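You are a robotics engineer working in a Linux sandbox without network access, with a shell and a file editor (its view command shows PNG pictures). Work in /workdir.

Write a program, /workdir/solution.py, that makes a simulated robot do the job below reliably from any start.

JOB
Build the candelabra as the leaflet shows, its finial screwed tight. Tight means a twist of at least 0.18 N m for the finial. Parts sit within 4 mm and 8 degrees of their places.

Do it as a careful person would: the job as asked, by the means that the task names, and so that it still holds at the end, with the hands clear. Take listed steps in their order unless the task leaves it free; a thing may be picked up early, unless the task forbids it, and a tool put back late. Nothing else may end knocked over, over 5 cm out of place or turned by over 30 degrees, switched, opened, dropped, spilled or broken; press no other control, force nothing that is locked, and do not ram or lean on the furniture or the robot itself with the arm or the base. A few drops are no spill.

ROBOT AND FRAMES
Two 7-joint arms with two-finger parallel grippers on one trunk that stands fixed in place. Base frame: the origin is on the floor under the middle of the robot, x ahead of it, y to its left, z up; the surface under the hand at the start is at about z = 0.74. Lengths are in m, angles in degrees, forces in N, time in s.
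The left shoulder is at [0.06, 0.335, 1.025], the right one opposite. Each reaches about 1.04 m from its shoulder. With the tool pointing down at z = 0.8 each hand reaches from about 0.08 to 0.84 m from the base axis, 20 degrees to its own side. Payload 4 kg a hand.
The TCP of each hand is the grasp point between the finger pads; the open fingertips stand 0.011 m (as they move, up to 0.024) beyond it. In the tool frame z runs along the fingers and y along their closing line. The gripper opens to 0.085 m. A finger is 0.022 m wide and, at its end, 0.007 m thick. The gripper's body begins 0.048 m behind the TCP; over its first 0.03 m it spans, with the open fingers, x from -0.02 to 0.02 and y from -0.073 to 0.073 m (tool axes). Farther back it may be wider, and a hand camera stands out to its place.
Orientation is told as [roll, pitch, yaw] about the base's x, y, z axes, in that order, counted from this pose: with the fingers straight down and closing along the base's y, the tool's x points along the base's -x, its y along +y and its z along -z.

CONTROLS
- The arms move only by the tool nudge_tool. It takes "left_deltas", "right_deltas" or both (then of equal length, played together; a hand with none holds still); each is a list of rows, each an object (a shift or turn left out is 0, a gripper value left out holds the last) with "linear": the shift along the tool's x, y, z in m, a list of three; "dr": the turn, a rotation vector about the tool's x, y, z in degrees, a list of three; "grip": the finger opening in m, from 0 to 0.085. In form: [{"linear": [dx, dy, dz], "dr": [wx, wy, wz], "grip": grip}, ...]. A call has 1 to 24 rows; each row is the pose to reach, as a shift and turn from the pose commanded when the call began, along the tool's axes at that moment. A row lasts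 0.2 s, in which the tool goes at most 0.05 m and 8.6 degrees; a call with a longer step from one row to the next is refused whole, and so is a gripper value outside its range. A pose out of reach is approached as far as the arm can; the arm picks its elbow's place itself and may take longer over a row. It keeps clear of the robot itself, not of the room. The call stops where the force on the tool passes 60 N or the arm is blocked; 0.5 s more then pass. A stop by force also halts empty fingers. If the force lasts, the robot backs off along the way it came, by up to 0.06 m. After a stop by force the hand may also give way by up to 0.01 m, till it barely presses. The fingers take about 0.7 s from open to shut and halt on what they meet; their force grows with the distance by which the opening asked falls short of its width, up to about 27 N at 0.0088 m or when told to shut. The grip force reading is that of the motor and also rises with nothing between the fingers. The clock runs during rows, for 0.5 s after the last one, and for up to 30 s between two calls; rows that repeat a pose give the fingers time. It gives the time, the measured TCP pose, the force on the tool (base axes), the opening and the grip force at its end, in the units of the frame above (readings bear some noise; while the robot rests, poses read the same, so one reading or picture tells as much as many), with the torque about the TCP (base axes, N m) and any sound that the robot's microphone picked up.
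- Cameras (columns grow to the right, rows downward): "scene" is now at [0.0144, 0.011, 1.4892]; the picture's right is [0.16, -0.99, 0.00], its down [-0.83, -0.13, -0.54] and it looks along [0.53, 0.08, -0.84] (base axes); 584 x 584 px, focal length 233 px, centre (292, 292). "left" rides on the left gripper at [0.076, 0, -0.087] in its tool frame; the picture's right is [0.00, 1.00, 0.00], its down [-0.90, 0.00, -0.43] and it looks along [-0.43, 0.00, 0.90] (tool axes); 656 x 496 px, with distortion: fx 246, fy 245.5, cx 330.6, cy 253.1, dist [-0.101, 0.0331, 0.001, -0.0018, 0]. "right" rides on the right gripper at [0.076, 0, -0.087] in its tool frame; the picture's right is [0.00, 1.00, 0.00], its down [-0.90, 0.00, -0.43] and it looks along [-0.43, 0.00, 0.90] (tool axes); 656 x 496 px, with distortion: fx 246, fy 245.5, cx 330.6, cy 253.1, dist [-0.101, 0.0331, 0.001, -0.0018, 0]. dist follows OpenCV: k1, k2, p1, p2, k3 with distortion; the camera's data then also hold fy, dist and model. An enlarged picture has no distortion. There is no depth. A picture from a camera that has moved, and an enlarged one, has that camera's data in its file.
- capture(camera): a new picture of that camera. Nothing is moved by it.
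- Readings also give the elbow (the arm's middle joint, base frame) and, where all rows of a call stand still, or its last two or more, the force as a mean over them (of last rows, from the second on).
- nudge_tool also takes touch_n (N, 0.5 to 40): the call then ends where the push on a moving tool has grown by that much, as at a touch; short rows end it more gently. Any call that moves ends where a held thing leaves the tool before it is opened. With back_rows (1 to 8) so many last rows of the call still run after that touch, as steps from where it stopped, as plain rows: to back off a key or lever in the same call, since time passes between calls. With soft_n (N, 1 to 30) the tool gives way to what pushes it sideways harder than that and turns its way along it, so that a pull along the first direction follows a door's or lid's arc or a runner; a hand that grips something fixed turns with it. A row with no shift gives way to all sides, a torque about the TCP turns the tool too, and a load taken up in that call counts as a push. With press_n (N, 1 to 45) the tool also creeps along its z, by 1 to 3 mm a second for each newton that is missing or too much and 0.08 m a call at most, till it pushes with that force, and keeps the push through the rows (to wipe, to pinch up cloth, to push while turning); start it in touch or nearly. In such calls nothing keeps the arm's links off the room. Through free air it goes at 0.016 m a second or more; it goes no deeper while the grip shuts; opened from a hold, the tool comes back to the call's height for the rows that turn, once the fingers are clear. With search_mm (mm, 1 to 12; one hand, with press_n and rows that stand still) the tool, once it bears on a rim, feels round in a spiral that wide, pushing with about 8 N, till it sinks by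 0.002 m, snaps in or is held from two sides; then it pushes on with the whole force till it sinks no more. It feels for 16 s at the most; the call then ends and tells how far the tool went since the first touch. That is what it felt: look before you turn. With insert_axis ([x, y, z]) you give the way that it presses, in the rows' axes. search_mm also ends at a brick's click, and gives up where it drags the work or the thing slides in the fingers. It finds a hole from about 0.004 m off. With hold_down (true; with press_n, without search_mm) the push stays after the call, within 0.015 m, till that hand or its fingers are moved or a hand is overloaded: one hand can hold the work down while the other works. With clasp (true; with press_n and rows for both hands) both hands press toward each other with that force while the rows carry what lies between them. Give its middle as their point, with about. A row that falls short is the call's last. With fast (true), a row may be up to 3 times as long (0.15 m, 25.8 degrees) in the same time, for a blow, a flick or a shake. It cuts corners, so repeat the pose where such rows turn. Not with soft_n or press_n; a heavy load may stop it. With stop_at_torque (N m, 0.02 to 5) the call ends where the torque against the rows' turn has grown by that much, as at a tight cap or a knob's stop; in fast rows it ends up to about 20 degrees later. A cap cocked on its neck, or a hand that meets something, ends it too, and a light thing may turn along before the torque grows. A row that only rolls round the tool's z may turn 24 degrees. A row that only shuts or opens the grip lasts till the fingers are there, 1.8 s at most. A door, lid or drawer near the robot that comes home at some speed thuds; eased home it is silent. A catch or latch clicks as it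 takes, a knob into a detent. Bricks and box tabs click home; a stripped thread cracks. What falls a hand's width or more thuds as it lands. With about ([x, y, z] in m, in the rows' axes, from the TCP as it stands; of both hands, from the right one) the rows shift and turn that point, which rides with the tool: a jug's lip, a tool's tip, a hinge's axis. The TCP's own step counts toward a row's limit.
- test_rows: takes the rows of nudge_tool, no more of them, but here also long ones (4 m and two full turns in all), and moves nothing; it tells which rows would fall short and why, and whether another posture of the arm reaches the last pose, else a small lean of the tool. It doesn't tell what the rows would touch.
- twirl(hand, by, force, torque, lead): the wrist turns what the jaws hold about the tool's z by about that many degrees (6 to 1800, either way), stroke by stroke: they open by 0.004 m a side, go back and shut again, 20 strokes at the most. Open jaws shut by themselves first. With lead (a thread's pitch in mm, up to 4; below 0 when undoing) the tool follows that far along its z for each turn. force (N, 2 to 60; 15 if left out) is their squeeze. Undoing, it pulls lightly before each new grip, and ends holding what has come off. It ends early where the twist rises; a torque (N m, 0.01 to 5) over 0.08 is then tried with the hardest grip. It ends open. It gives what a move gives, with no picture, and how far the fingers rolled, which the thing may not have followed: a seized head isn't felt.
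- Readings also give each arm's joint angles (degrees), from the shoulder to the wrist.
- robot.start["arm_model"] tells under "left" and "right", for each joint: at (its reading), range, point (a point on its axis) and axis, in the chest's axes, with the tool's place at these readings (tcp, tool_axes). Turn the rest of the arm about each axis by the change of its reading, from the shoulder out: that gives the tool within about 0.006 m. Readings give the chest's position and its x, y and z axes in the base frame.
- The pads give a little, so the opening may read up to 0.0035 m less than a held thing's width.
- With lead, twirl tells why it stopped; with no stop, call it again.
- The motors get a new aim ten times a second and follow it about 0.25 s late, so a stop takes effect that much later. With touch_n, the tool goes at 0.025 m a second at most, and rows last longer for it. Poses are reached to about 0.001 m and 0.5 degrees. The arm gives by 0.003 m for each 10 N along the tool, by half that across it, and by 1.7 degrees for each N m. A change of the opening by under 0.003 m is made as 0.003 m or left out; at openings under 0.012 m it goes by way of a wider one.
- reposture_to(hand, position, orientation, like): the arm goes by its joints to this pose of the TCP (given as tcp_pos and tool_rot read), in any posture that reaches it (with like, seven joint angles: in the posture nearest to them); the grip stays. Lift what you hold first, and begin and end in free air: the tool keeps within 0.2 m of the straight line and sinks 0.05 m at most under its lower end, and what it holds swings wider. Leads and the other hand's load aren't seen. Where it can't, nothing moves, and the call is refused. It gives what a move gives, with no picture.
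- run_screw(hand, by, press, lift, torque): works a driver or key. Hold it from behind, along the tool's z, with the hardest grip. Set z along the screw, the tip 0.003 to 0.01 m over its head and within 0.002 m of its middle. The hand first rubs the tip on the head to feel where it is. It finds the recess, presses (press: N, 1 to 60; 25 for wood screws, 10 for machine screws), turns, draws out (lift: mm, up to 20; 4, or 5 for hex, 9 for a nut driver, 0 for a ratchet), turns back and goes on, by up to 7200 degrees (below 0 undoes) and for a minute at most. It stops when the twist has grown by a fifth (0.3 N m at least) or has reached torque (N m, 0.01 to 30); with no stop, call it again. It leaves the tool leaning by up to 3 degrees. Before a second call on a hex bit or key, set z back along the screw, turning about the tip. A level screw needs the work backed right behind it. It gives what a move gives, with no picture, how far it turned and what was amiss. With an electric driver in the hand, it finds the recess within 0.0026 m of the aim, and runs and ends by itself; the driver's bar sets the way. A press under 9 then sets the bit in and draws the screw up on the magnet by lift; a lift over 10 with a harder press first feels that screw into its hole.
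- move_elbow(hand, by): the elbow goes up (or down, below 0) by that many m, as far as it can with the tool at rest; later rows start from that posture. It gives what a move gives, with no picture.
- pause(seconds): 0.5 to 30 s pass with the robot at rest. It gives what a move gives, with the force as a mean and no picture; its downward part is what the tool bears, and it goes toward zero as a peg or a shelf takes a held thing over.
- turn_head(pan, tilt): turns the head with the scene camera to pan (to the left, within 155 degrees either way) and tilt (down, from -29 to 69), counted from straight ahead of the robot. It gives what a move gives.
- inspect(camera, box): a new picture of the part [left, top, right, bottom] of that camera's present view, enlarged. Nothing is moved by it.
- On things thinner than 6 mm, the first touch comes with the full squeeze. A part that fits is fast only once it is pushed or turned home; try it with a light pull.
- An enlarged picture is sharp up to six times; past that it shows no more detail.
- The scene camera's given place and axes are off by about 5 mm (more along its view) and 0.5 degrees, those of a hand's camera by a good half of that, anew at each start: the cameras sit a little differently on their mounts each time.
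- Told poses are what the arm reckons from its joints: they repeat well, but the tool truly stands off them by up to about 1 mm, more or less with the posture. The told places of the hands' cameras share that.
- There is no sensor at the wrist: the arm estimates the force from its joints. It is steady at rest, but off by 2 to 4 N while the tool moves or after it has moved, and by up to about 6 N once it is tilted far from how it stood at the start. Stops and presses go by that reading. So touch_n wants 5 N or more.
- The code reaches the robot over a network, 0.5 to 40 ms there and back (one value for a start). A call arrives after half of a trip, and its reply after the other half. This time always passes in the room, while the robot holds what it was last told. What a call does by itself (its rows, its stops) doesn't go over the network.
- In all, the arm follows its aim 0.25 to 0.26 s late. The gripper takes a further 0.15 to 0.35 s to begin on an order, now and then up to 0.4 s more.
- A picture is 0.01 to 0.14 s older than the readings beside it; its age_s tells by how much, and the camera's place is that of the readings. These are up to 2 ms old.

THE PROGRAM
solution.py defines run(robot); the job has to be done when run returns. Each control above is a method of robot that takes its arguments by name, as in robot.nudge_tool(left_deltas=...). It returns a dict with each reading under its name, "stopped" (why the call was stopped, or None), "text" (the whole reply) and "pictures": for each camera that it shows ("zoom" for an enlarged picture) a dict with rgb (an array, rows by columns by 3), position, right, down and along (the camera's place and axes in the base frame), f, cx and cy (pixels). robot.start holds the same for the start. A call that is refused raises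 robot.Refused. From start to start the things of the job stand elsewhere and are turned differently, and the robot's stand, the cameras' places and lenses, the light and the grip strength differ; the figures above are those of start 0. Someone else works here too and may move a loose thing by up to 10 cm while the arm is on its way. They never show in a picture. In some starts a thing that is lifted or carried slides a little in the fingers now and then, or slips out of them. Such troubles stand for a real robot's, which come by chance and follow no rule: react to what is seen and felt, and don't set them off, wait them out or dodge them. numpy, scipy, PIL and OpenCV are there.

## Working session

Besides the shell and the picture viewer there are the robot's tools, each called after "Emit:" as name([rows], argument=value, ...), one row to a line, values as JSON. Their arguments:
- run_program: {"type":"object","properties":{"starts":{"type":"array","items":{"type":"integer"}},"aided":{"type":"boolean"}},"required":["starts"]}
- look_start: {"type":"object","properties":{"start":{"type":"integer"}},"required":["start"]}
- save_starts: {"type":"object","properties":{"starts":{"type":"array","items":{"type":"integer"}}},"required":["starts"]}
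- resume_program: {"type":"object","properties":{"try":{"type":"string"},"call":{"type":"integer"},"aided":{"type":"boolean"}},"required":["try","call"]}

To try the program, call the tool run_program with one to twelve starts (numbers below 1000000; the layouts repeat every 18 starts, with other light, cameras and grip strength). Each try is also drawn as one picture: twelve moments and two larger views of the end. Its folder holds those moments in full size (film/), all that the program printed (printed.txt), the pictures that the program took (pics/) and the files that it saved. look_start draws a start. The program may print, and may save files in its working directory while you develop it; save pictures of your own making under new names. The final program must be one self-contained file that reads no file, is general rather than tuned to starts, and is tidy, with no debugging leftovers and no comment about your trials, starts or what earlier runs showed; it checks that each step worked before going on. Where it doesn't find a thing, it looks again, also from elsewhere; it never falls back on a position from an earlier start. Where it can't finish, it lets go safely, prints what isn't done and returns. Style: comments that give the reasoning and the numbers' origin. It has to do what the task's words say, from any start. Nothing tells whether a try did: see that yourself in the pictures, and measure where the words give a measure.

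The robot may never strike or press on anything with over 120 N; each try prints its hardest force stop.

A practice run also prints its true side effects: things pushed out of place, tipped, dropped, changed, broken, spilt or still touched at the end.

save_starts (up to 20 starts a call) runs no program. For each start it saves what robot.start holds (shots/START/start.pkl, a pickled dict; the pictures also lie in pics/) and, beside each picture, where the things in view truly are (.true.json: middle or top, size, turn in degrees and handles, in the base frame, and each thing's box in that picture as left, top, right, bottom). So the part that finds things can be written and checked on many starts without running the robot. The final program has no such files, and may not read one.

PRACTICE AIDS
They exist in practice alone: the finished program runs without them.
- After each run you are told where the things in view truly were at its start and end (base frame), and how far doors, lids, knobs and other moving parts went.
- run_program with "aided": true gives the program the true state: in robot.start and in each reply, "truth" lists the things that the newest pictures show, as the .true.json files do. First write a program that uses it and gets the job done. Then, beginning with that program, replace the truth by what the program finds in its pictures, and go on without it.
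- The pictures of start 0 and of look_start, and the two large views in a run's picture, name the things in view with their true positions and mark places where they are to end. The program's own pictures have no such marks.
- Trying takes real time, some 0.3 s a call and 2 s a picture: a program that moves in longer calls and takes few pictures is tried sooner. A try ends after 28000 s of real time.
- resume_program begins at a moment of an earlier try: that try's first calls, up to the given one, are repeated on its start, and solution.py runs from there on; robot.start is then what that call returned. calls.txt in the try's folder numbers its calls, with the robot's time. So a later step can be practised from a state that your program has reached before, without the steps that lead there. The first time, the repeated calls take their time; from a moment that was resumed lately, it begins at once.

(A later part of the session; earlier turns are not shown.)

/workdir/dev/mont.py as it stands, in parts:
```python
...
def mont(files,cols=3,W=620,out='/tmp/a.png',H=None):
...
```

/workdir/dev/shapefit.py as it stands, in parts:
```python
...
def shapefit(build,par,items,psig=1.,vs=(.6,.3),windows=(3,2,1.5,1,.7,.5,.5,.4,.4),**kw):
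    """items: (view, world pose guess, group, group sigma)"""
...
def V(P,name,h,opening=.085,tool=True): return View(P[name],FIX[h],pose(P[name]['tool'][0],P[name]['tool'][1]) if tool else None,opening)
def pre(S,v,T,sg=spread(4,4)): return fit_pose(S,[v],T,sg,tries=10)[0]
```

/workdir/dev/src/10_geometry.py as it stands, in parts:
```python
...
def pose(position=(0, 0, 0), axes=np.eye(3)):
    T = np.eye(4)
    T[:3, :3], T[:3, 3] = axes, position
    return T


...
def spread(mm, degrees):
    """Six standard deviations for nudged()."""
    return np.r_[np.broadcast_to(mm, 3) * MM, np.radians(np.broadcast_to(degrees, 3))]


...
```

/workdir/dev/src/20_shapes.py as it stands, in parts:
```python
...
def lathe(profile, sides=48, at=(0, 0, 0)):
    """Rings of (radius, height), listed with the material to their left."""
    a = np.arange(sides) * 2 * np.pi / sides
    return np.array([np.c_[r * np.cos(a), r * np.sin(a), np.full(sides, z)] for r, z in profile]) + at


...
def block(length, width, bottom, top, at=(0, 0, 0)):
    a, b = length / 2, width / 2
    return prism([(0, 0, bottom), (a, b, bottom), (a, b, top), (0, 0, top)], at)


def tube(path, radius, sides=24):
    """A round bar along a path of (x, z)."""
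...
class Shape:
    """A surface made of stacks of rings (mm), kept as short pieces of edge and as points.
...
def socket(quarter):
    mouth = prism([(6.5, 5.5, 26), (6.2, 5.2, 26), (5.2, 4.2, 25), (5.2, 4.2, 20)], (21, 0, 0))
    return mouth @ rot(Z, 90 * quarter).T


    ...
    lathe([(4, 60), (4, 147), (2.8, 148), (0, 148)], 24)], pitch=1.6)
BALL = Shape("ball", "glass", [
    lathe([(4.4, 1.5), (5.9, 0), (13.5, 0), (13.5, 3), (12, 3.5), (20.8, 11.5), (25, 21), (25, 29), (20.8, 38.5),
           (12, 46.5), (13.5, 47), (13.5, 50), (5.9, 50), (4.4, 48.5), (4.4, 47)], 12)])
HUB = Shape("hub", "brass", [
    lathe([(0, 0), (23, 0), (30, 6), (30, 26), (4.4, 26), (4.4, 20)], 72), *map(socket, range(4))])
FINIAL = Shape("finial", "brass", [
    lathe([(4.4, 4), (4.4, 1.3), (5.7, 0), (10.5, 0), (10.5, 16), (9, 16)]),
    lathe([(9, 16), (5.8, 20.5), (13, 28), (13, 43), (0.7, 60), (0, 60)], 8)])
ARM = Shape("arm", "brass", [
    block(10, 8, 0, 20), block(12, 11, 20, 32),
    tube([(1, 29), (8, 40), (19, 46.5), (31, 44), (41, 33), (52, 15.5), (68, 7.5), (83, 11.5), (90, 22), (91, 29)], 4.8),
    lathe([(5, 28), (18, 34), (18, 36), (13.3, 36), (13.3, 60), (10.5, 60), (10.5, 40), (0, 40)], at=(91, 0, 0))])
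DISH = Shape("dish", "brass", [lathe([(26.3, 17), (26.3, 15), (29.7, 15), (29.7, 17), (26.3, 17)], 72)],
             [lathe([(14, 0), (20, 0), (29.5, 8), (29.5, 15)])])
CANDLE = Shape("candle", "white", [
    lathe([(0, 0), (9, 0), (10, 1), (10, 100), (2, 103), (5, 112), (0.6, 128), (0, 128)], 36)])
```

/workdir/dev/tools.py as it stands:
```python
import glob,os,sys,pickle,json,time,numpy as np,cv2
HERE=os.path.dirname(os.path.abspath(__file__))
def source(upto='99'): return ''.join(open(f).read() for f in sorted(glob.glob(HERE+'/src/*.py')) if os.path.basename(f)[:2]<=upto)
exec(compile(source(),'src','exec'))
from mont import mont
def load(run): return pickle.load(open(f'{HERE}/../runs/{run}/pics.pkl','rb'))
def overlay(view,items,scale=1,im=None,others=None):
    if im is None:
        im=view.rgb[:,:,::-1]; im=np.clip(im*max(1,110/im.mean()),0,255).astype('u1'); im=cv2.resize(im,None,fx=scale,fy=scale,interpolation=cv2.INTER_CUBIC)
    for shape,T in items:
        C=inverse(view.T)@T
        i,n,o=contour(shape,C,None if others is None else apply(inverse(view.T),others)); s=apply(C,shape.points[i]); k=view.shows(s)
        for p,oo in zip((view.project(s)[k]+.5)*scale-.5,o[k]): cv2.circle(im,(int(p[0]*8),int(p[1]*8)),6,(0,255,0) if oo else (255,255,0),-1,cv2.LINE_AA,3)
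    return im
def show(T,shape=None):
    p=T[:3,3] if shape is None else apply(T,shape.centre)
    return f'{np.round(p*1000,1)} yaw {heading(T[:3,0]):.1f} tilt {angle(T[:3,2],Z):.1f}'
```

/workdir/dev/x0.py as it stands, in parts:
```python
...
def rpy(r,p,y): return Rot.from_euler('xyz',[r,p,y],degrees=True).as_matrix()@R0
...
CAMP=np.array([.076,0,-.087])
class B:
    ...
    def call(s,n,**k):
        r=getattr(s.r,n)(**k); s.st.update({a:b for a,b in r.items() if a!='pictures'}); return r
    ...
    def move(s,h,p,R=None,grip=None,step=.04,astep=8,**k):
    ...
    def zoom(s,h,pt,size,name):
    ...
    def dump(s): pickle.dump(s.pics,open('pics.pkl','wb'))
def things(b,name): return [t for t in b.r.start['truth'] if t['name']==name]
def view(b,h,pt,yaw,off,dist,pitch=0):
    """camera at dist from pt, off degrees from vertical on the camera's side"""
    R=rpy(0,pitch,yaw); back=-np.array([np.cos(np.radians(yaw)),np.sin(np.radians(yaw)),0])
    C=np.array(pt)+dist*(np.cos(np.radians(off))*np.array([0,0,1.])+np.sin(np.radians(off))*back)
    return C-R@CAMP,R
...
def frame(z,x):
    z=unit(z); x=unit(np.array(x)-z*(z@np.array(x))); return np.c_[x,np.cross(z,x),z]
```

View /tmp/a.png

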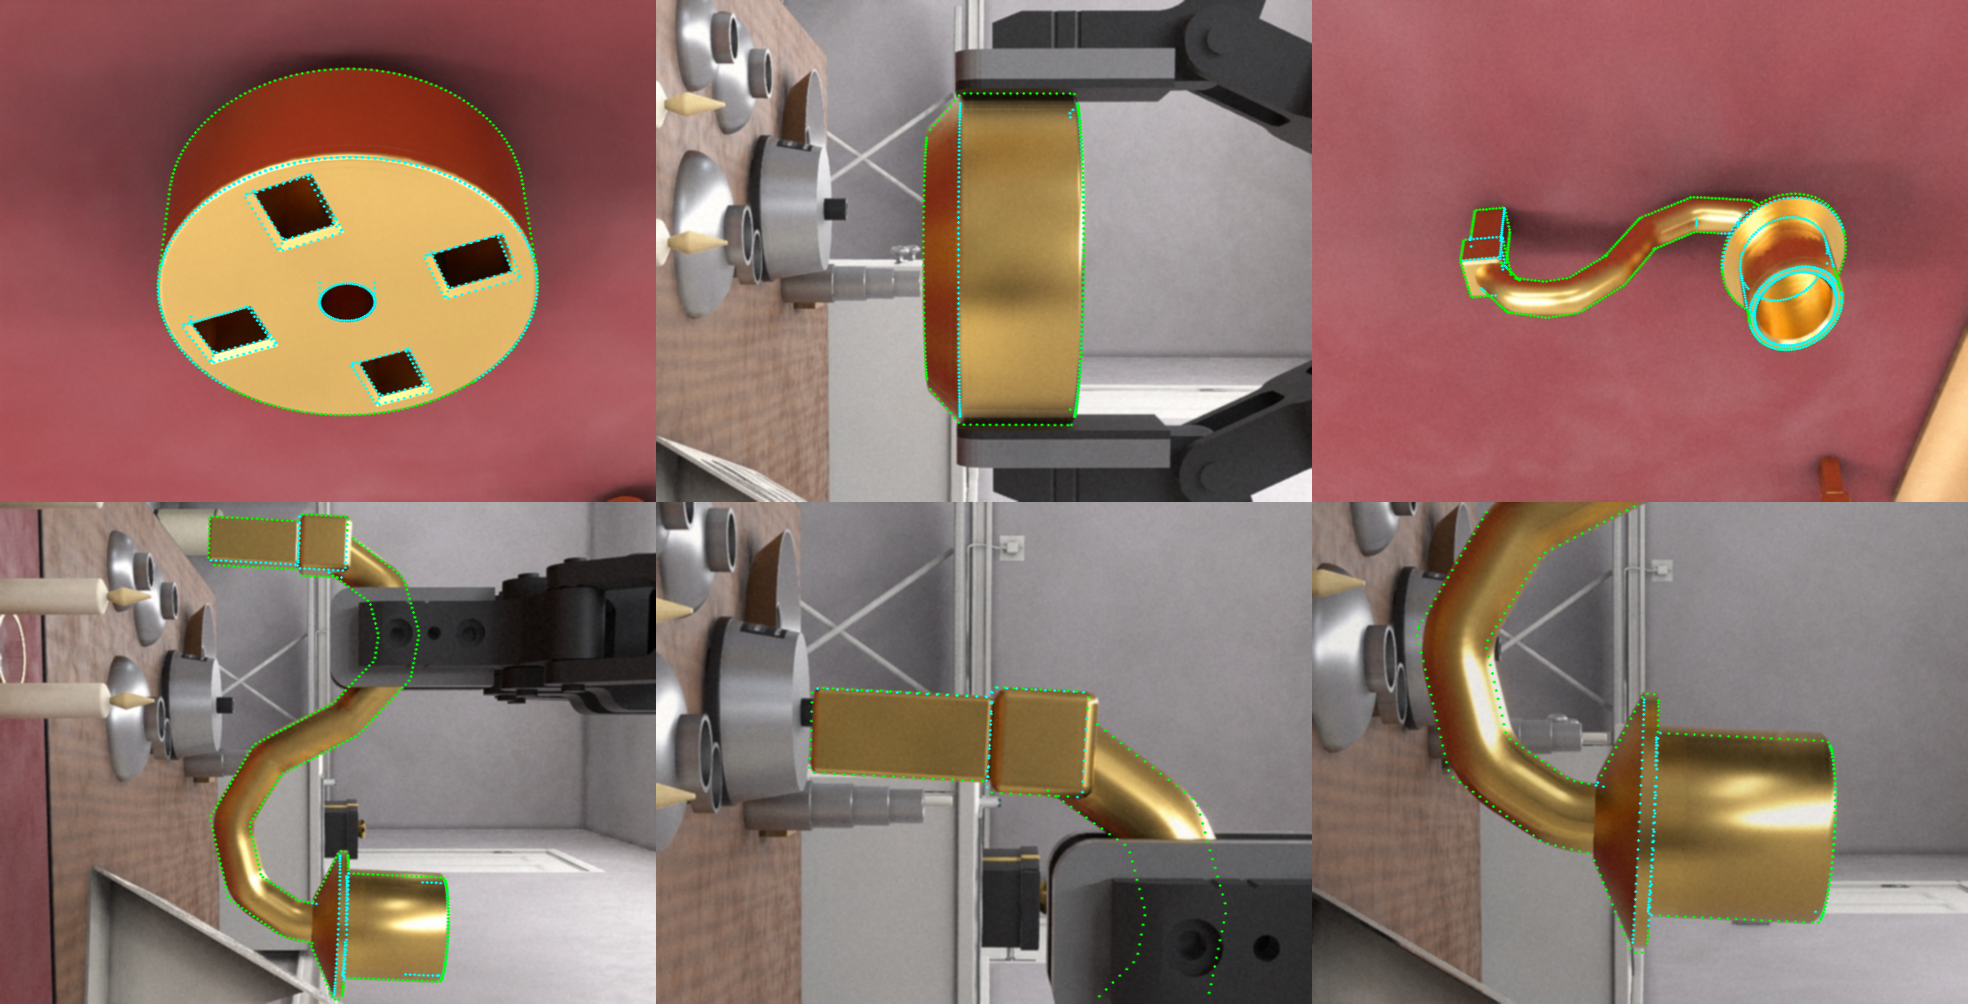

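```bash
cd /workdir/dev; cat > t2.py <<'EOF'
from shapefit import *
A=load('003_start0');B=load('004_start0');C=load('005_start0')
onT=spread((2,2,.2),(.05,.05,2)); free=spread(3,3); out=[]
def arm(pa,pb,pz,ba,bb,bz,tr,f0,f1,cz,cr,c1,ci,c2,**k):
    path=[(1.5,30)]+[(k[f'x{i}'],k[f'z{i}']) for i in range(1,9)]+[(91,29)]
    return [block(pa,pb,0,pz),block(ba,bb,pz,bz),tube(path,tr),lathe([(5,cz),(18,f0),(18,f1),(cr,f1),(cr,59.3),(c1,60),(ci,60),(c2,59),(c2,45)],at=(91,0,0))]
par=dict(pa=10,pb=8,pz=20.6,ba=12,bb=12,bz=32,tr=4.8,f0=34,f1=36,cz=28,cr=13.3,c1=12.7,ci=11.4,c2=10.4)
for i,(a,b) in enumerate([(9.2, 42), (19.4, 45.5), (27.8, 44.5), (40, 33.8), (50.8, 15.2), (66.2, 6.5), (82.5, 10.8), (90, 22.3)]): par[f'x{i+1}']=a; par[f'z{i+1}']=b
T=pose([.3981,-.3742,.7398],rot(Z,93.3)@rot(Y,2.4))
it=[(V(B,f'cal_right{i}','right'),T,'t',free) for i in range(8)]+[(V(A,n,'right'),T,'t',free) for n in('arm_top','arm_side')]
Th=pose([.4768,.139,.9468],rot(Y,2.5))
it+=[(V(C,n,'right'),Th,'h',spread((2,1,2),(.5,2,.5))) for n in('arm_s0','arm_s1','arm_s2')]
o=shapefit(arm,par,it,psig=.7,windows=(1.5,1,.7,.5,.5,.4,.4)); out+=[o[0],o[10]]
def foot(r0,z0,r1,z1,r2,z2,r3,z3,r4,z4,z5,r6,z6,z7,rr,rt,zt):
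    return [lathe([(0,0),(r0,0),(r0,z0),(r1,z1),(r2,z2),(r3,z3),(r4,z4),(r4,z5),(r6,z6),(r6,z7),(4,z7)],72),lathe([(rr,60),(rr,zt),(rt,148),(0,148)],24)]
par=dict(r0=70,z0=4,r1=62,z1=11,r2=52,z2=16,r3=30,z3=26,r4=11,z4=41,z5=50,r6=17,z6=55,z7=60,rr=4,rt=2.8,zt=147)
T=pose([.481,.051,.74])
it=[(V(A,n,'left'),T,'t',onT) for n in('foot_60','rod_60')]+[(V(C,n,'right'),T,'t',onT) for n in('foot_a','foot_b','foot_c')]
o=shapefit(foot,par,it,psig=1.5,pitch=1.6); out+=[o[0],o[2],o[3]]
def fin(rb,zb,r1,r2,z2,r3,z3,z4,rt,bi,bo):
    return [lathe([(bi,4),(bi,1.3),(bo,0),(rb,0),(rb,zb),(r1,zb)]),lathe([(r1,zb),(r2,z2),(r3,z3),(r3,z4),(rt,60),(0,60)],8)]
par=dict(rb=10.5,zb=16,r1=9.5,r2=5.8,z2=20.5,r3=13,z3=28,z4=43,rt=.7,bi=4.4,bo=5.7)
T=pose([.6,.308,.753],rot(Z,46)@rot(Y,90))@pose([0,0,-.03])
it=[(V(A,n,'left'),T,'t',spread((2,2,.3),2)) for n in('fin_top','fin_45')]
v=V(C,'fin_s0','right'); it.append((v,pre(FINIAL,v,pose([.4996,.1405,.985],rot(Y,90))@pose([0,0,-.03])),'h',spread((2,1,2),(20,2,2))))
o=shapefit(fin,par,it); out+=[o[0],o[1]]
def dish(ri,ro,z0): return [lathe([(ri,17),(ri,z0),(ro,z0),(ro,17),(ri,17)],72)]
T=pose([.351,.277,.74]); it=[(V(A,n,'left'),T,'t',onT) for n in('dish_top','dish_45')]
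v=V(B,'dish_s0','right'); it.append((v,pre(DISH,v,pose([.5,.14,.975])),'h',spread((2,1,2),2)))
o=shapefit(dish,dict(ri=26.3,ro=29.7,z0=15),it); out+=[o[1]]
def cand(r,z1,r2,z2,r3,z3,rt): return [lathe([(0,0),(r-1,0),(r,1),(r,z1),(r2,z2),(r3,z3),(rt,128),(0,128)],36)]
T=pose([.5,.14,.9065]); it=[(V(B,f'candle_s{i}','right'),T,'h',spread((2,1,2),1)) for i in range(3)]+[(V(A,'candle_30','left'),pose([.324,.462,.746]),'t',free)]
o=shapefit(cand,dict(r=10,z1=100,r2=2,z2=103,r3=5,z3=112,rt=.6),it); out+=[o[3]]
def ball(rc,zc,r1,z1,r2,z2,r3,z3,bo):
    h=[(4.4,1.5),(bo,0),(rc,0),(rc,zc),(r1,z1),(r2,z2),(r3,z3)]
    return [lathe(h+[(r,50-z) for r,z in h[::-1]],12)]
T=pose([.274,.256,.74],rot(Z,175)); it=[(V(A,n,'left'),T,'t',onT) for n in('ball_top','ball_35')]+[(V(B,'ball_own','left',.0497),T,'o',free)]
v=V(B,'ball_s0','right'); it.append((v,pre(BALL,v,pose([.5009,.1393,.9675],rot(Z,265))),'h',spread((2,1,2),2)))
o=shapefit(ball,dict(rc=13.5,zc=3,r1=12,z1=3.5,r2=20.8,z2=11.5,r3=25,z3=21,bo=5.9),it,crease=15); out+=o[1:]
mont(out,4,490)
EOF
python3 t2.py
```

```text
pa=9.86(0.03) pb=7.10(0.11) pz=20.56(0.05) ba=12.08(0.04) bb=11.89(0.04) bz=31.49(0.06) tr=4.83(0.01) f0=33.71(0.03) f1=35.76(0.03) cz=27.17(0.07) cr=13.42(0.01) c1=12.74(0.01) ci=11.33(0.01) c2=10.27(0.01) x1=9.74(0.11) z1=42.01(0.12) x2=18.82(0.31) z2=45.34(0.10) x3=27.87(0.16) z3=44.80(0.12) x4=40.35(0.13) z4=33.65(0.17) x5=50.86(0.10) z5=15.01(0.11) x6=66.21(0.07) z6=6.07(0.08) x7=82.63(0.10) z7=10.47(0.09) x8=90.51(0.10) z8=22.75(0.20)
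 group h [476.3 140.7 946.9] yaw 1.4 tilt 2.4
 group t [ 398.2 -374.9  739.6] yaw 93.3 tilt 2.0
 q [0.7, 0.74, 0.62, 0.7, 0.74, 0.72, 0.64, 0.6, 0.7, 0.6, 0.63, 0.73, 0.68]
r0=71.00(0.09) z0=4.45(0.05) r1=61.35(1.27) z1=9.90(0.74) r2=51.24(0.45) z2=15.85(0.25) r3=33.03(0.50) z3=23.79(0.26) r4=11.05(0.03) z4=38.36(0.08) z5=48.42(0.08) r6=17.16(0.03) z6=53.38(0.09) z7=58.47(0.09) rr=3.97(0.01) rt=-0.40(0.48) zt=145.94(0.20)
 group t [484.   50.4 741.3] yaw -0.6 tilt 0.5
 q [0.73, 0.81, 0.63, 0.78, 0.79]
rb=10.63(0.03) zb=16.31(0.04) r1=10.63(0.08) r2=7.69(0.05) z2=20.34(0.06) r3=13.21(0.03) z3=28.50(0.10) z4=42.65(0.11) rt=1.95(0.10) bi=4.37(0.04) bo=5.66(0.04)
 group h [468.  142.4 984.3] yaw 81.0 tilt 89.6
 group t [579.  285.8 753.2] yaw 41.1 tilt 89.8
 q [0.92, 0.89, 0.68]
ri=26.80(0.06) ro=30.11(0.06) z0=15.30(0.03)
 group h [498.7 142.7 975.2] yaw 0.2 tilt 2.6
 group t [351.2 276.9 740.7] yaw -0.1 tilt 0.0
 q [0.97, 0.87, 0.62]
r=9.95(0.02) z1=99.82(0.12) r2=2.22(0.06) z2=103.68(0.12) r3=5.09(0.04) z3=112.14(0.16) rt=0.83(0.05)
 group h [500.  138.3 905. ] yaw -0.1 tilt 0.8
 group t [321.9 461.  749.7] yaw -1.4 tilt 0.6
 q [0.62, 0.82, 0.76, 0.72]
rc=14.06(0.02) zc=3.97(0.03) r1=14.11(0.02) z1=3.96(0.03) r2=21.12(0.02) z2=11.96(0.02) r3=25.12(0.03) z3=21.00(0.02) bo=4.44(0.03)
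 group h [499.9 141.6 967. ] yaw -95.0 tilt 1.1
 group o [275.5 255.9 742.6] yaw 175.2 tilt 0.1
 group t [275.  255.9 742.3] yaw 175.3 tilt 0.2
 q [0.57, 0.67, 0.78, 0.66]
```

View /tmp/a.png

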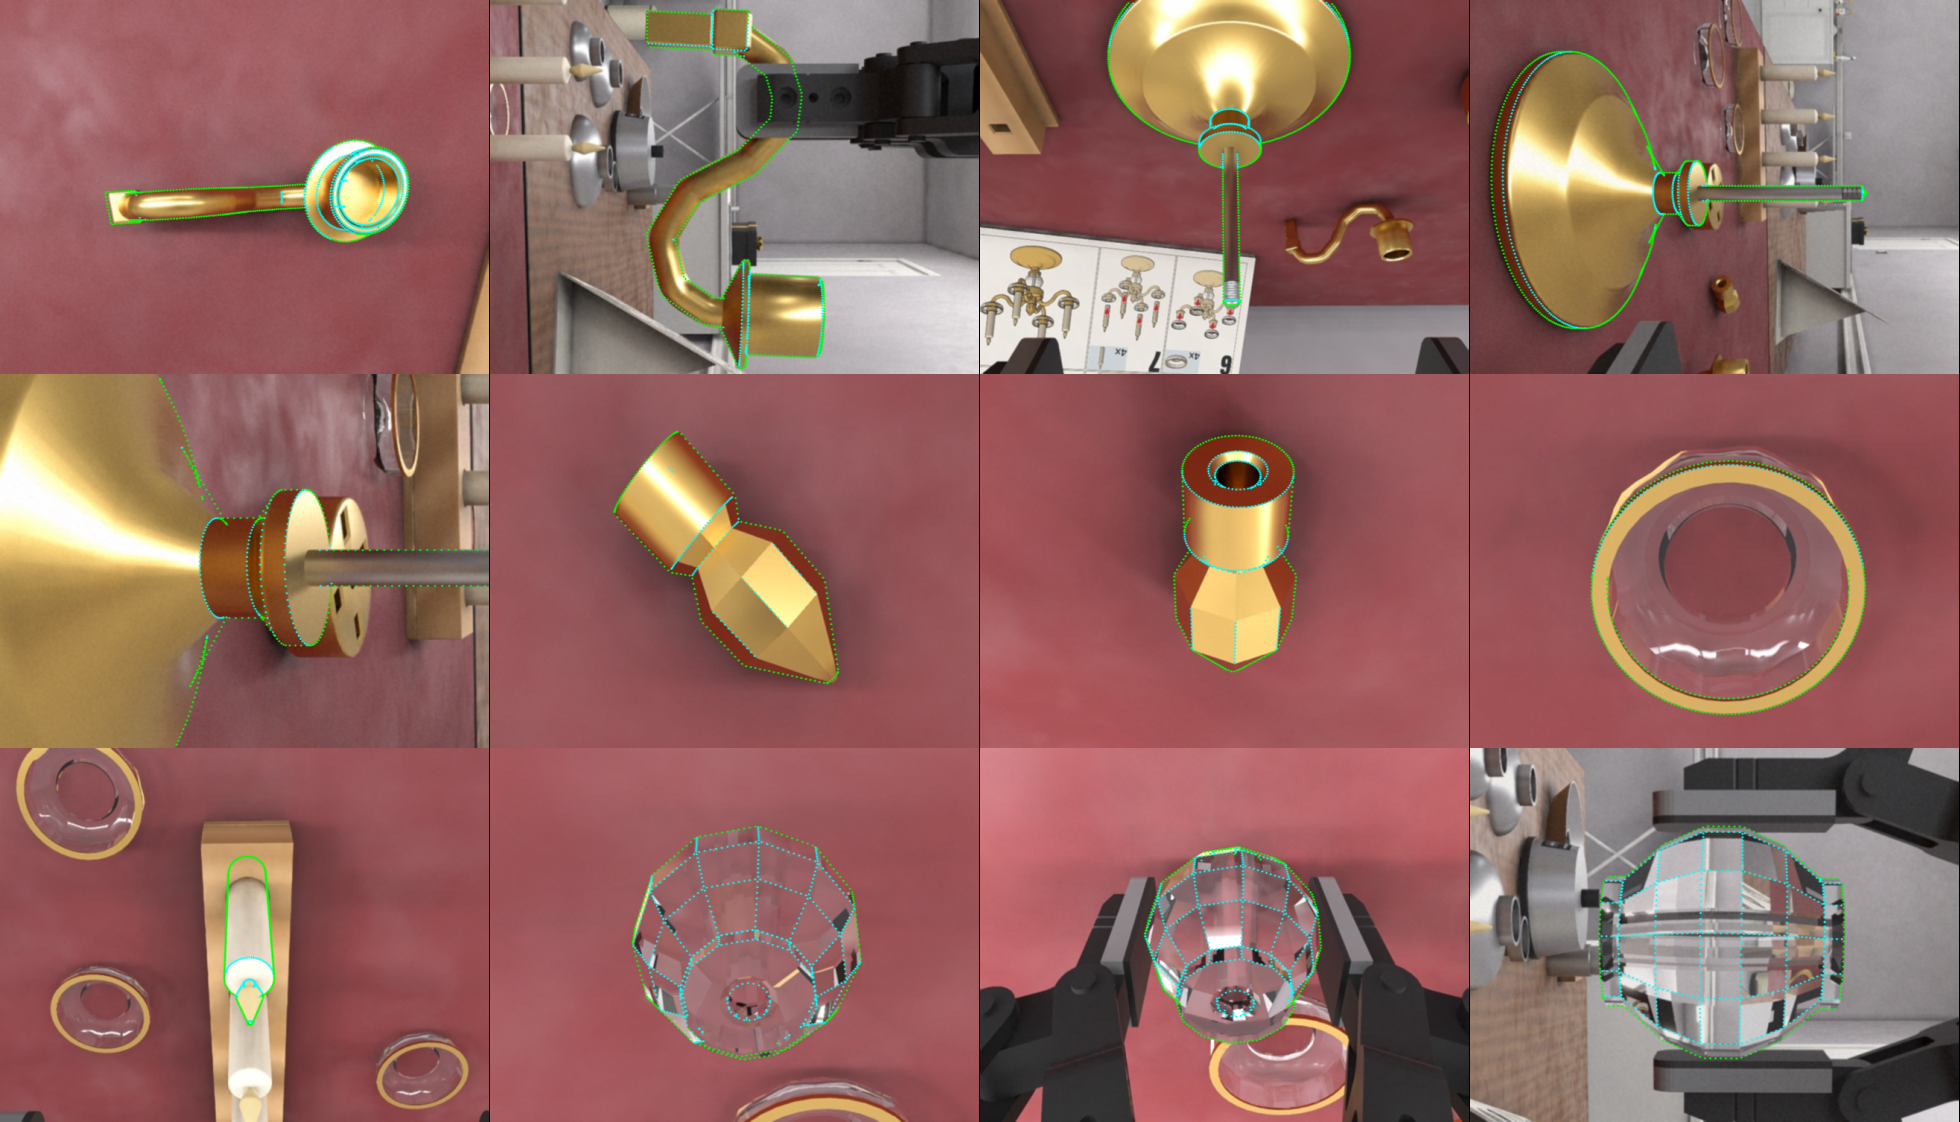

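```bash
cd /workdir; python3 - <<'EOF'
s=open('dev/src/20_shapes.py').read()
i=s.index('BALL = Shape')
s=s[:i]+'''BALL = Shape("ball", "glass", [
    lathe([(4.4, 1.5), (5.9, 0), (14, 0), (14, 4), (21, 12), (25, 21), (25, 29), (21, 38), (14, 46), (14, 50),
           (5.9, 50), (4.4, 48.5), (4.4, 47)], 12)], crease=15)
HUB = Shape("hub", "brass", [
    lathe([(0, 0), (23, 0), (30, 6), (30, 26), (4.4, 26), (4.4, 20)], 72), *map(socket, range(4))])
FINIAL = Shape("finial", "brass", [
    lathe([(4.4, 4), (4.4, 1.3), (5.7, 0), (10.5, 0), (10.5, 16), (9.5, 16)]),
    lathe([(10.5, 16), (7.5, 20.2), (13, 28.3), (13, 42.5), (1.7, 60), (0, 60)], 8)], crease=25)
ARM = Shape("arm", "brass", [
    block(9.9, 7.7, 0, 20.6), block(12, 12, 20.6, 31.5),
    tube([(1.5, 30), (9.7, 42), (18.8, 45.3), (27.9, 44.8), (40.3, 33.7), (50.9, 15), (66.2, 6.1), (82.6, 10.5),
          (90.5, 22.7), (91, 29)], 4.8),
    lathe([(5, 27.2), (18, 33.7), (18, 35.8), (13.4, 35.8), (13.4, 59.3), (12.7, 60), (11.3, 60), (10.3, 59),
           (10.3, 45)], at=(91, 0, 0))])
DISH = Shape("dish", "brass", [lathe([(26.5, 17), (26.5, 15.3), (29.7, 15.3), (29.7, 17), (26.5, 17)], 72)],
             [lathe([(14, 0), (20, 0), (29.5, 8), (29.5, 15)])])
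CANDLE = Shape("candle", "white", [
    lathe([(0, 0), (9, 0), (10, 1), (10, 100), (2.2, 103.7), (5, 112), (0.8, 128), (0, 128)], 36)])
'''
s=s.replace("(5.2, 4.2, 20)], (21, 0, 0))","(5.2, 4.2, 20)], (20.8, 0, 0))")
open('dev/src/20_shapes.py','w').write(s)
EOF
cat dev/x0.py > solution.py; cat >> solution.py <<'EOF'
def run(robot):
    b=B(robot); t0=time.time()
    f=np.array(things(b,'candelabra foot')[0]['centre']); f[2]=.8
    for h,sg in(('left',1),('right',-1)):
        p,R=b.pose(h); b.move(h,[p[0],p[1],1.12]); b.move(h,[.4,sg*.5,1.12],rpy(0,0,sg*40))
    for h,sg in(('left',1),('right',-1)):
        for i,(yaw,off,dist,pitch) in enumerate([(0,0,.3,0),(0,25,.3,0),(0,45,.32,-25),(60,20,.3,0),(120,20,.3,0),(180,20,.3,0),(180,0,.34,0),(240,20,.3,0),(270,45,.32,-25),(90,45,.32,-25)]):
            p,R=view(b,h,f,sg*yaw,off,dist,pitch)
            q,Rq=b.pose(h); b.move(h,[q[0],q[1],max(q[2],1.0)])
            if i==9: b.move(h,[q[0],q[1],1.02],rpy(0,0,sg*180))
            b.move(h,[p[0],p[1],max(p[2],1.0)],R); b.move(h,p,R)
            b.zoom(h,f,.19,f'f_{h}{i}')
        b.move(h,[.4,sg*.45,1.1],rpy(0,0,sg*40))
    if abs(f[0]-.481)<.002:
        H=np.array([.5,.2,1.0]); R=frame([0,1,-.0],[-1,0,0]); R=Rot.from_euler('z',20,degrees=True).as_matrix()@R
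        b.move('left',H,rpy(0,0,0)); b.move('right',np.array([.47,-.25,1.13])-R@CAMP,R)
        b.zoom('right',H+[-.02,0,.14],.42,'g_x')
        b.move('left',H,rpy(0,0,90)); b.zoom('right',H+[0,0,.14],.42,'g_y'); b.pics['gl']=b.pose('left')
        b.move('left',H,grip=.025); b.zoom('right',H+[0,0,.14],.42,'g_y25')
        for d in ([0,0,0],[0,0,0],[.0003,0,0],[.0003,0,0],[0,.0005,0],[0,.0005,0],[0,0,.001],[0,0,.001],[0,0,.005],[0,0,.005],[0,0,.02],[0,0,-.02],[-.001,0,0],[.05,0,0],[0,0,0]):
            p0,Ra=b.pose('left'); r0=np.array(b.st['left_tool_rot']); b.call('nudge_tool',left_deltas=[{'linear':d}]); p1,_=b.pose('left')
            print('MV',d,np.round(Ra.T@(p1-p0)*1e3-np.array(d)*1e3,2),np.round(b.st['left_tool_rot']-r0,1),b.st['left_wrist_force'],b.st['time'])
        for n in range(3):
            p0,Ra=b.pose('left'); b.call('nudge_tool',left_deltas=[{'linear':[0,0,.001*i]} for i in range(1,11)],touch_n=6); p1,_=b.pose('left'); print('MV slow',np.round(Ra.T@(p1-p0)*1e3,2),b.st['left_tool_rot'],b.st['left_wrist_force'],b.st['time'])
    b.dump()
EOF
```

```text
(no output)
```

Emit:
run_program(starts=[0,5,14], aided=true)

```text
start 0: the program ran to its end; ended at 127 s after 113 calls; force stops 0; side effects: none; picture: runs/007_start0/film.png
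truly, at the start (base frame, m): candelabra foot middle [0.481, 0.051, 0.814], turned -47.0 degrees; crystal ball middle [0.274, 0.256, 0.765], turned 175.0 degrees; arm hub middle [0.487, 0.223, 0.753], turned 113.0 degrees; candle arm middle [0.396, -0.322, 0.768], turned 93.0 degrees; drip dish middle [0.281, 0.381, 0.749], turned -126.0 degrees; taper candle middle [0.324, 0.462, 0.81], turned -89.0 degrees; candle arm middle [0.309, 0.011, 0.768], turned 88.0 degrees; drip dish middle [0.351, 0.277, 0.749], turned -100.0 degrees; taper candle middle [0.382, 0.463, 0.81], turned -89.0 degrees; candle arm middle [0.562, -0.238, 0.768], turned 2.0 degrees; drip dish middle [0.459, 0.578, 0.749], turned 148.0 degrees; taper candle middle [0.44, 0.464, 0.81], turned -89.0 degrees; candle arm middle [0.66, 0.158, 0.768], turned 118.0 degrees; drip dish middle [0.41, 0.374, 0.749], turned -12.0 degrees; taper candle middle [0.498, 0.465, 0.81], turned -89.0 degrees; finial middle [0.6, 0.308, 0.753], turned -134.0 degrees
truly, at the end (base frame, m): candelabra foot middle [0.481, 0.051, 0.814], turned -47.0 degrees; crystal ball middle [0.274, 0.256, 0.765], turned 175.0 degrees; arm hub middle [0.487, 0.223, 0.753], turned 113.0 degrees; candle arm middle [0.396, -0.322, 0.768], turned 93.0 degrees; drip dish middle [0.281, 0.381, 0.749], turned -126.0 degrees; taper candle middle [0.324, 0.462, 0.81], turned -89.0 degrees; candle arm middle [0.309, 0.011, 0.768], turned 88.0 degrees; drip dish middle [0.351, 0.277, 0.749], turned -100.0 degrees; taper candle middle [0.382, 0.463, 0.81], turned -89.0 degrees; candle arm middle [0.562, -0.238, 0.768], turned 2.0 degrees; drip dish middle [0.459, 0.578, 0.749], turned 148.0 degrees; taper candle middle [0.44, 0.464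, 0.81], turned -89.0 degrees; candle arm middle [0.66, 0.158, 0.768], turned 118.0 degrees; drip dish middle [0.41, 0.374, 0.749], turned -12.0 degrees; taper candle middle [0.498, 0.465, 0.81], turned -89.0 degrees; finial middle [0.6, 0.308, 0.753], turned -134.0 degrees
 [257, 156, 404, 303] (502, 656, 3) 819.1 327.4 332.7
f_left3 [251, 151, 408, 307] (502, 656, 3) 770.5 330.8 330.0
f_left4 [253, 151, 409, 308] (502, 656, 3) 765.3 325.8 327.8
f_left5 [252, 150, 409, 307] (502, 656, 3) 765.3 327.5 331.1
f_left6 [253, 62, 405, 215] (502, 656, 3) 743.2 331.7 617.4
f_left7 [253, 149, 410, 307] (502, 656, 3) 759.9 324.2 332.1
f_left8 [258, 155, 405, 302] (502, 656, 3) 819.1 324.0 336.3
f_left9 [257, 155, 404, 302] (502, 656, 3) 819.1 327.4 336.3
f_right0 [243, 51, 417, 225] (502, 656, 3) 651.4 328.0 576.2
f_right1 [252, 175, 408, 331] (502, 656, 3) 773.1 329.3 251.4
f_right2 [256, 157, 403, 303] (502, 656, 3) 825.5 331.0 331.8
f_right3 [252, 151, 408, 308] (502, 656, 3) 765.3 329.1 327.8
f_right4 [252, 151, 408, 308] (502, 656, 3) 765.3 329.1 327.8
f_right5 [251, 153, 407, 309] (502, 656, 3) 770.9 332.3 323.5
f_right6 [254, 63, 406, 215] (502, 656, 3) 748.0 328.5 618.1
f_right7 [251, 152, 407, 309] (502, 656, 3) 765.7 332.5 324.6
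f_right8 [255, 157, 403, 304] (502, 656, 3) 819.6 332.6 329.4
f_right9 [251, 105, 414, 268] (502, 656, 3) 721.9 321.0 457.2
g_x [221, 120, 452, 351] (502, 656, 3) 508.5 313.6 290.9
g_y [222, 131, 451, 361] (502, 656, 3) 511.5 313.7 267.3
g_y25 [222, 131, 451, 361] (502, 656, 3) 511.5 313.7 267.3
MV [0, 0, 0] [0.  0.  0.1] [0. 0. 0.] [1.9, 0.0, 1.5] 108.8
MV [0, 0, 0] [0. 0. 0.] [0. 0. 0.] [1.8, 0.0, 1.5] 109.5
MV [0.0003, 0, 0] [ 0.7 -0.1 -0.1] [0. 0. 0.] [2.0, 0.0, 2.0] 110.3
MV [0.0003, 0, 0] [-0.4  0.   0.1] [0. 0. 0.] [2.2, -0.1, 2.0] 111.0
MV [0, 0.0005, 0] [0.2 0.2 0.1] [0. 0. 0.] [1.8, -0.5, 2.2] 111.7
MV [0, 0.0005, 0] [-0.1 -0.5  0.1] [0. 0. 0.] [1.8, -0.6, 2.0] 112.4
MV [0, 0, 0.001] [ 0.2  0.1 -0. ] [0. 0. 0.] [2.0, -1.0, 2.1] 113.2
MV [0, 0, 0.001] [ 0.  -0.1  0.2] [0. 0. 0.] [1.4, -1.4, 2.1] 113.9
MV [0, 0, 0.005] [0.1  1.21 0.2 ] [0. 0. 0.] [-0.2, -1.1, 2.3] 114.6
MV [0, 0, 0.005] [-0.3  -0.49 -0.2 ] [0. 0. 0.] [0.4, -0.7, 1.6] 115.3
MV [0, 0, 0.02] [ 0.4  -0.16  0.6 ] [0. 0. 0.] [-0.1, -1.4, 2.2] 116.0
MV [0, 0, -0.02] [ 0.   -0.04 -0.7 ] [-0.1  0.1  0. ] [-1.2, 0.2, 3.2] 116.8
MV [-0.001, 0, 0] [0.1 0.4 0.1] [ 0.1 -0.1  0. ] [-1.2, -0.3, 3.3] 117.5
MV [0.05, 0, 0] [-0.5  -0.01 -0.2 ] [0.  0.1 0. ] [0.2, 0.8, 2.3] 119.0
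MV [0, 0, 0] [-0.1 -0.  -0. ] [ 0.  -0.1  0. ] [0.3, 0.7, 2.4] 119.7
MV slow [-0.7   0.32  9.7 ] [-0.1, 0.0, 90.1] [1.3, 1.6, 2.7] 122.2
MV slow [ 0.   -0.38 10.1 ] [-0.1, 0.0, 90.1] [0.5, 0.6, 2.6] 124.7
MV slow [0.7  0.22 9.8 ] [-0.1, 0.0, 90.1] [0.6, -0.2, 2.8] 127.3

start 5: the program ran to its end; ended at 91 s after 88 calls; force stops 0; side effects: none; picture: runs/007_start5/film.png
truly, at the start (base frame, m): candelabra foot middle [0.455, 0.011, 0.814], turned -92.0 degrees; crystal ball middle [0.375, 0.521, 0.765], turned -91.0 degrees; arm hub middle [0.45, 0.163, 0.753], turned -146.0 degrees; candle arm middle [0.429, -0.291, 0.755], turned -39.0 degrees; drip dish middle [0.277, 0.236, 0.749], turned -137.0 degrees; taper candle middle [0.31, 0.42, 0.81], turned -89.0 degrees; candle arm middle [0.249, -0.286, 0.768], turned 75.0 degrees; drip dish middle [0.317, 0.114, 0.749], turned -36.0 degrees; taper candle middle [0.368, 0.421, 0.81], turned -89.0 degrees; candle arm middle [0.321, -0.02, 0.768], turned -117.0 degrees; drip dish middle [0.461, 0.334, 0.749], turned -144.0 degrees; taper candle middle [0.426, 0.422, 0.81], turned -89.0 degrees; candle arm middle [0.573, -0.05, 0.768], turned 84.0 degrees; drip dish middle [0.661, 0.224, 0.749], turned 4.0 degrees; taper candle middle [0.484, 0.423, 0.81], turned -89.0 degrees; finial middle [0.669, 0.105, 0.753], turned -143.0 degrees
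truly, at the end (base frame, m): candelabra foot middle [0.455, 0.011, 0.814], turned -92.0 degrees; crystal ball middle [0.375, 0.521, 0.765], turned -91.0 degrees; arm hub middle [0.45, 0.163, 0.753], turned -146.0 degrees; candle arm middle [0.429, -0.291, 0.755], turned -39.0 degrees; drip dish middle [0.277, 0.236, 0.749], turned -137.0 degrees; taper candle middle [0.31, 0.42, 0.81], turned -89.0 degrees; candle arm middle [0.249, -0.286, 0.768], turned 75.0 degrees; drip dish middle [0.317, 0.114, 0.749], turned -36.0 degrees; taper candle middle [0.368, 0.421, 0.81], turned -89.0 degrees; candle arm middle [0.321, -0.02, 0.768], turned -117.0 degrees; drip dish middle [0.461, 0.334, 0.749], turned -144.0 degrees; taper candle middle [0.426, 0.422, 0.81], turned -89.0 degrees; candle arm middle [0.573, -0.05, 0.768], turned 84.0 degrees; drip dish middle [0.661, 0.224, 0.749], turned 4.0 degrees; taper candle middle [0.484, 0.423, 0.81], turned -89.0 degrees; finial middle [0.669, 0.105, 0.753], turned -143.0 degrees
f_left0 [245, 52, 417, 224] (502, 656, 3) 658.9 325.2 579.7
f_left1 [252, 173, 408, 329] (502, 656, 3) 773.1 329.3 257.9
f_left2 [256, 155, 403, 303] (502, 656, 3) 814.3 331.0 334.0
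f_left3 [251, 150, 408, 307] (502, 656, 3) 765.3 330.6 331.1
f_left4 [252, 152, 409, 309] (502, 656, 3) 765.3 327.5 324.4
f_left5 [252, 150, 409, 307] (502, 656, 3) 765.3 327.5 331.1
f_left6 [254, 62, 407, 214] (502, 656, 3) 747.2 326.7 620.9
f_left7 [252, 149, 409, 306] (502, 656, 3) 764.9 327.5 334.3
f_left8 [257, 157, 404, 304] (502, 656, 3) 819.6 327.6 329.4
f_left9 [255, 150, 402, 297] (502, 656, 3) 818.6 334.4 353.5
f_right0 [243, 51, 417, 225] (502, 656, 3) 651.4 328.0 576.2
f_right1 [252, 173, 408, 330] (502, 656, 3) 768.3 329.3 256.3
f_right2 [257, 158, 404, 304] (502, 656, 3) 825.5 327.6 328.1
f_right3 [253, 152, 410, 309] (502, 656, 3) 765.3 324.2 324.4
f_right4 [252, 151, 409, 309] (502, 656, 3) 760.3 327.5 325.7
f_right5 [252, 153, 408, 309] (502, 656, 3) 770.9 329.0 323.5
f_right6 [255, 63, 408, 215] (502, 656, 3) 747.6 323.6 618.0
f_right7 [252, 152, 408, 309] (502, 656, 3) 765.7 329.1 324.6
f_right8 [257, 158, 403, 304] (502, 656, 3) 825.5 329.4 328.1
f_right9 [260, 141, 408, 289] (502, 656, 3) 809.5 315.4 381.8

start 14: the program ran to its end; ended at 101 s after 88 calls; force stops 0; side effects: none; picture: runs/007_start14/film.png
truly, at the start (base frame, m): candelabra foot middle [0.567, 0.099, 0.814], turned -136.0 degrees; crystal ball middle [0.482, 0.325, 0.765], turned 23.0 degrees; arm hub middle [0.609, 0.314, 0.753], turned -85.0 degrees; candle arm middle [0.493, -0.226, 0.769], turned -107.0 degrees; drip dish middle [0.428, 0.429, 0.749], turned -84.0 degrees; taper candle middle [0.515, 0.487, 0.81], turned -90.0 degrees; candle arm middle [0.56, -0.121, 0.778], turned -86.0 degrees; drip dish middle [0.576, 0.402, 0.749], turned -104.0 degrees; taper candle middle [0.573, 0.487, 0.81], turned -90.0 degrees; candle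 arm middle [0.668, -0.168, 0.772], turned 45.0 degrees; drip dish middle [0.694, 0.375, 0.749], turned -21.0 degrees; taper candle middle [0.631, 0.487, 0.81], turned -90.0 degrees; candle arm middle [0.78, 0.115, 0.768], turned -56.0 degrees; drip dish middle [0.7, 0.28, 0.749], turned -79.0 degrees; taper candle middle [0.689, 0.486, 0.81], turned -90.0 degrees; finial middle [0.771, 0.223, 0.753], turned -77.0 degrees
truly, at the end (base frame, m): candelabra foot middle [0.567, 0.099, 0.814], turned -136.0 degrees; crystal ball middle [0.482, 0.325, 0.765], turned 23.0 degrees; arm hub middle [0.609, 0.314, 0.753], turned -85.0 degrees; candle arm middle [0.493, -0.226, 0.769], turned -107.0 degrees; drip dish middle [0.428, 0.429, 0.749], turned -84.0 degrees; taper candle middle [0.515, 0.487, 0.81], turned -90.0 degrees; candle arm middle [0.56, -0.121, 0.778], turned -86.0 degrees; drip dish middle [0.576, 0.402, 0.749], turned -104.0 degrees; taper candle middle [0.573, 0.487, 0.81], turned -90.0 degrees; candle arm middle [0.668, -0.168, 0.772], turned 45.0 degrees; drip dish middle [0.694, 0.375, 0.749], turned -21.0 degrees; taper candle middle [0.631, 0.487, 0.81], turned -90.0 degrees; candle arm middle [0.78, 0.115, 0.768], turned -56.0 degrees; drip dish middle [0.7, 0.28, 0.749], turned -79.0 degrees; taper candle middle [0.689, 0.486, 0.81], turned -90.0 degrees; finial middle [0.771, 0.223, 0.753], turned -77.0 degrees
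f_left0 [246, 54, 418, 226] (502, 656, 3) 660.1 322.2 574.5
f_left1 [253, 174, 409, 330] (502, 656, 3) 772.6 326.1 254.7
f_left2 [259, 157, 406, 304] (502, 656, 3) 819.6 320.7 329.4
f_left3 [251, 152, 408, 308] (502, 656, 3) 770.5 330.8 326.6
f_left4 [252, 151, 409, 308] (502, 656, 3) 765.3 327.5 327.8
f_left5 [252, 152, 409, 309] (502, 656, 3) 765.3 327.5 324.4
f_left6 [254, 62, 407, 215] (502, 656, 3) 742.8 326.7 617.3
f_left7 [252, 152, 409, 309] (502, 656, 3) 765.3 327.5 324.4
f_left8 [258, 158, 405, 305] (502, 656, 3) 819.6 324.0 325.8
f_left9 [251, 145, 400, 294] (502, 656, 3) 806.7 344.5 365.6
f_right0 [297, 76, 459, 238] (502, 656, 3) 703.3 180.3 545.0
f_right1 [250, 173, 406, 329] (502, 656, 3) 773.5 335.7 258.0
f_right2 [256, 156, 403, 303] (502, 656, 3) 819.6 331.0 333.0
f_right3 [251, 151, 408, 308] (502, 656, 3) 765.3 330.8 327.8
f_right4 [250, 149, 407, 306] (502, 656, 3) 764.9 334.0 334.3
f_right5 [250, 151, 408, 309] (502, 656, 3) 760.8 332.4 325.8
f_right6 [251, 61, 404, 214] (502, 656, 3) 742.4 336.5 620.2
f_right7 [251, 150, 408, 308] (502, 656, 3) 760.3 330.6 328.9
f_right8 [257, 157, 403, 304] (502, 656, 3) 819.6 329.3 329.4
f_right9 [189, 81, 359, 251] (502, 656, 3) 675.9 494.1 507.4
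```

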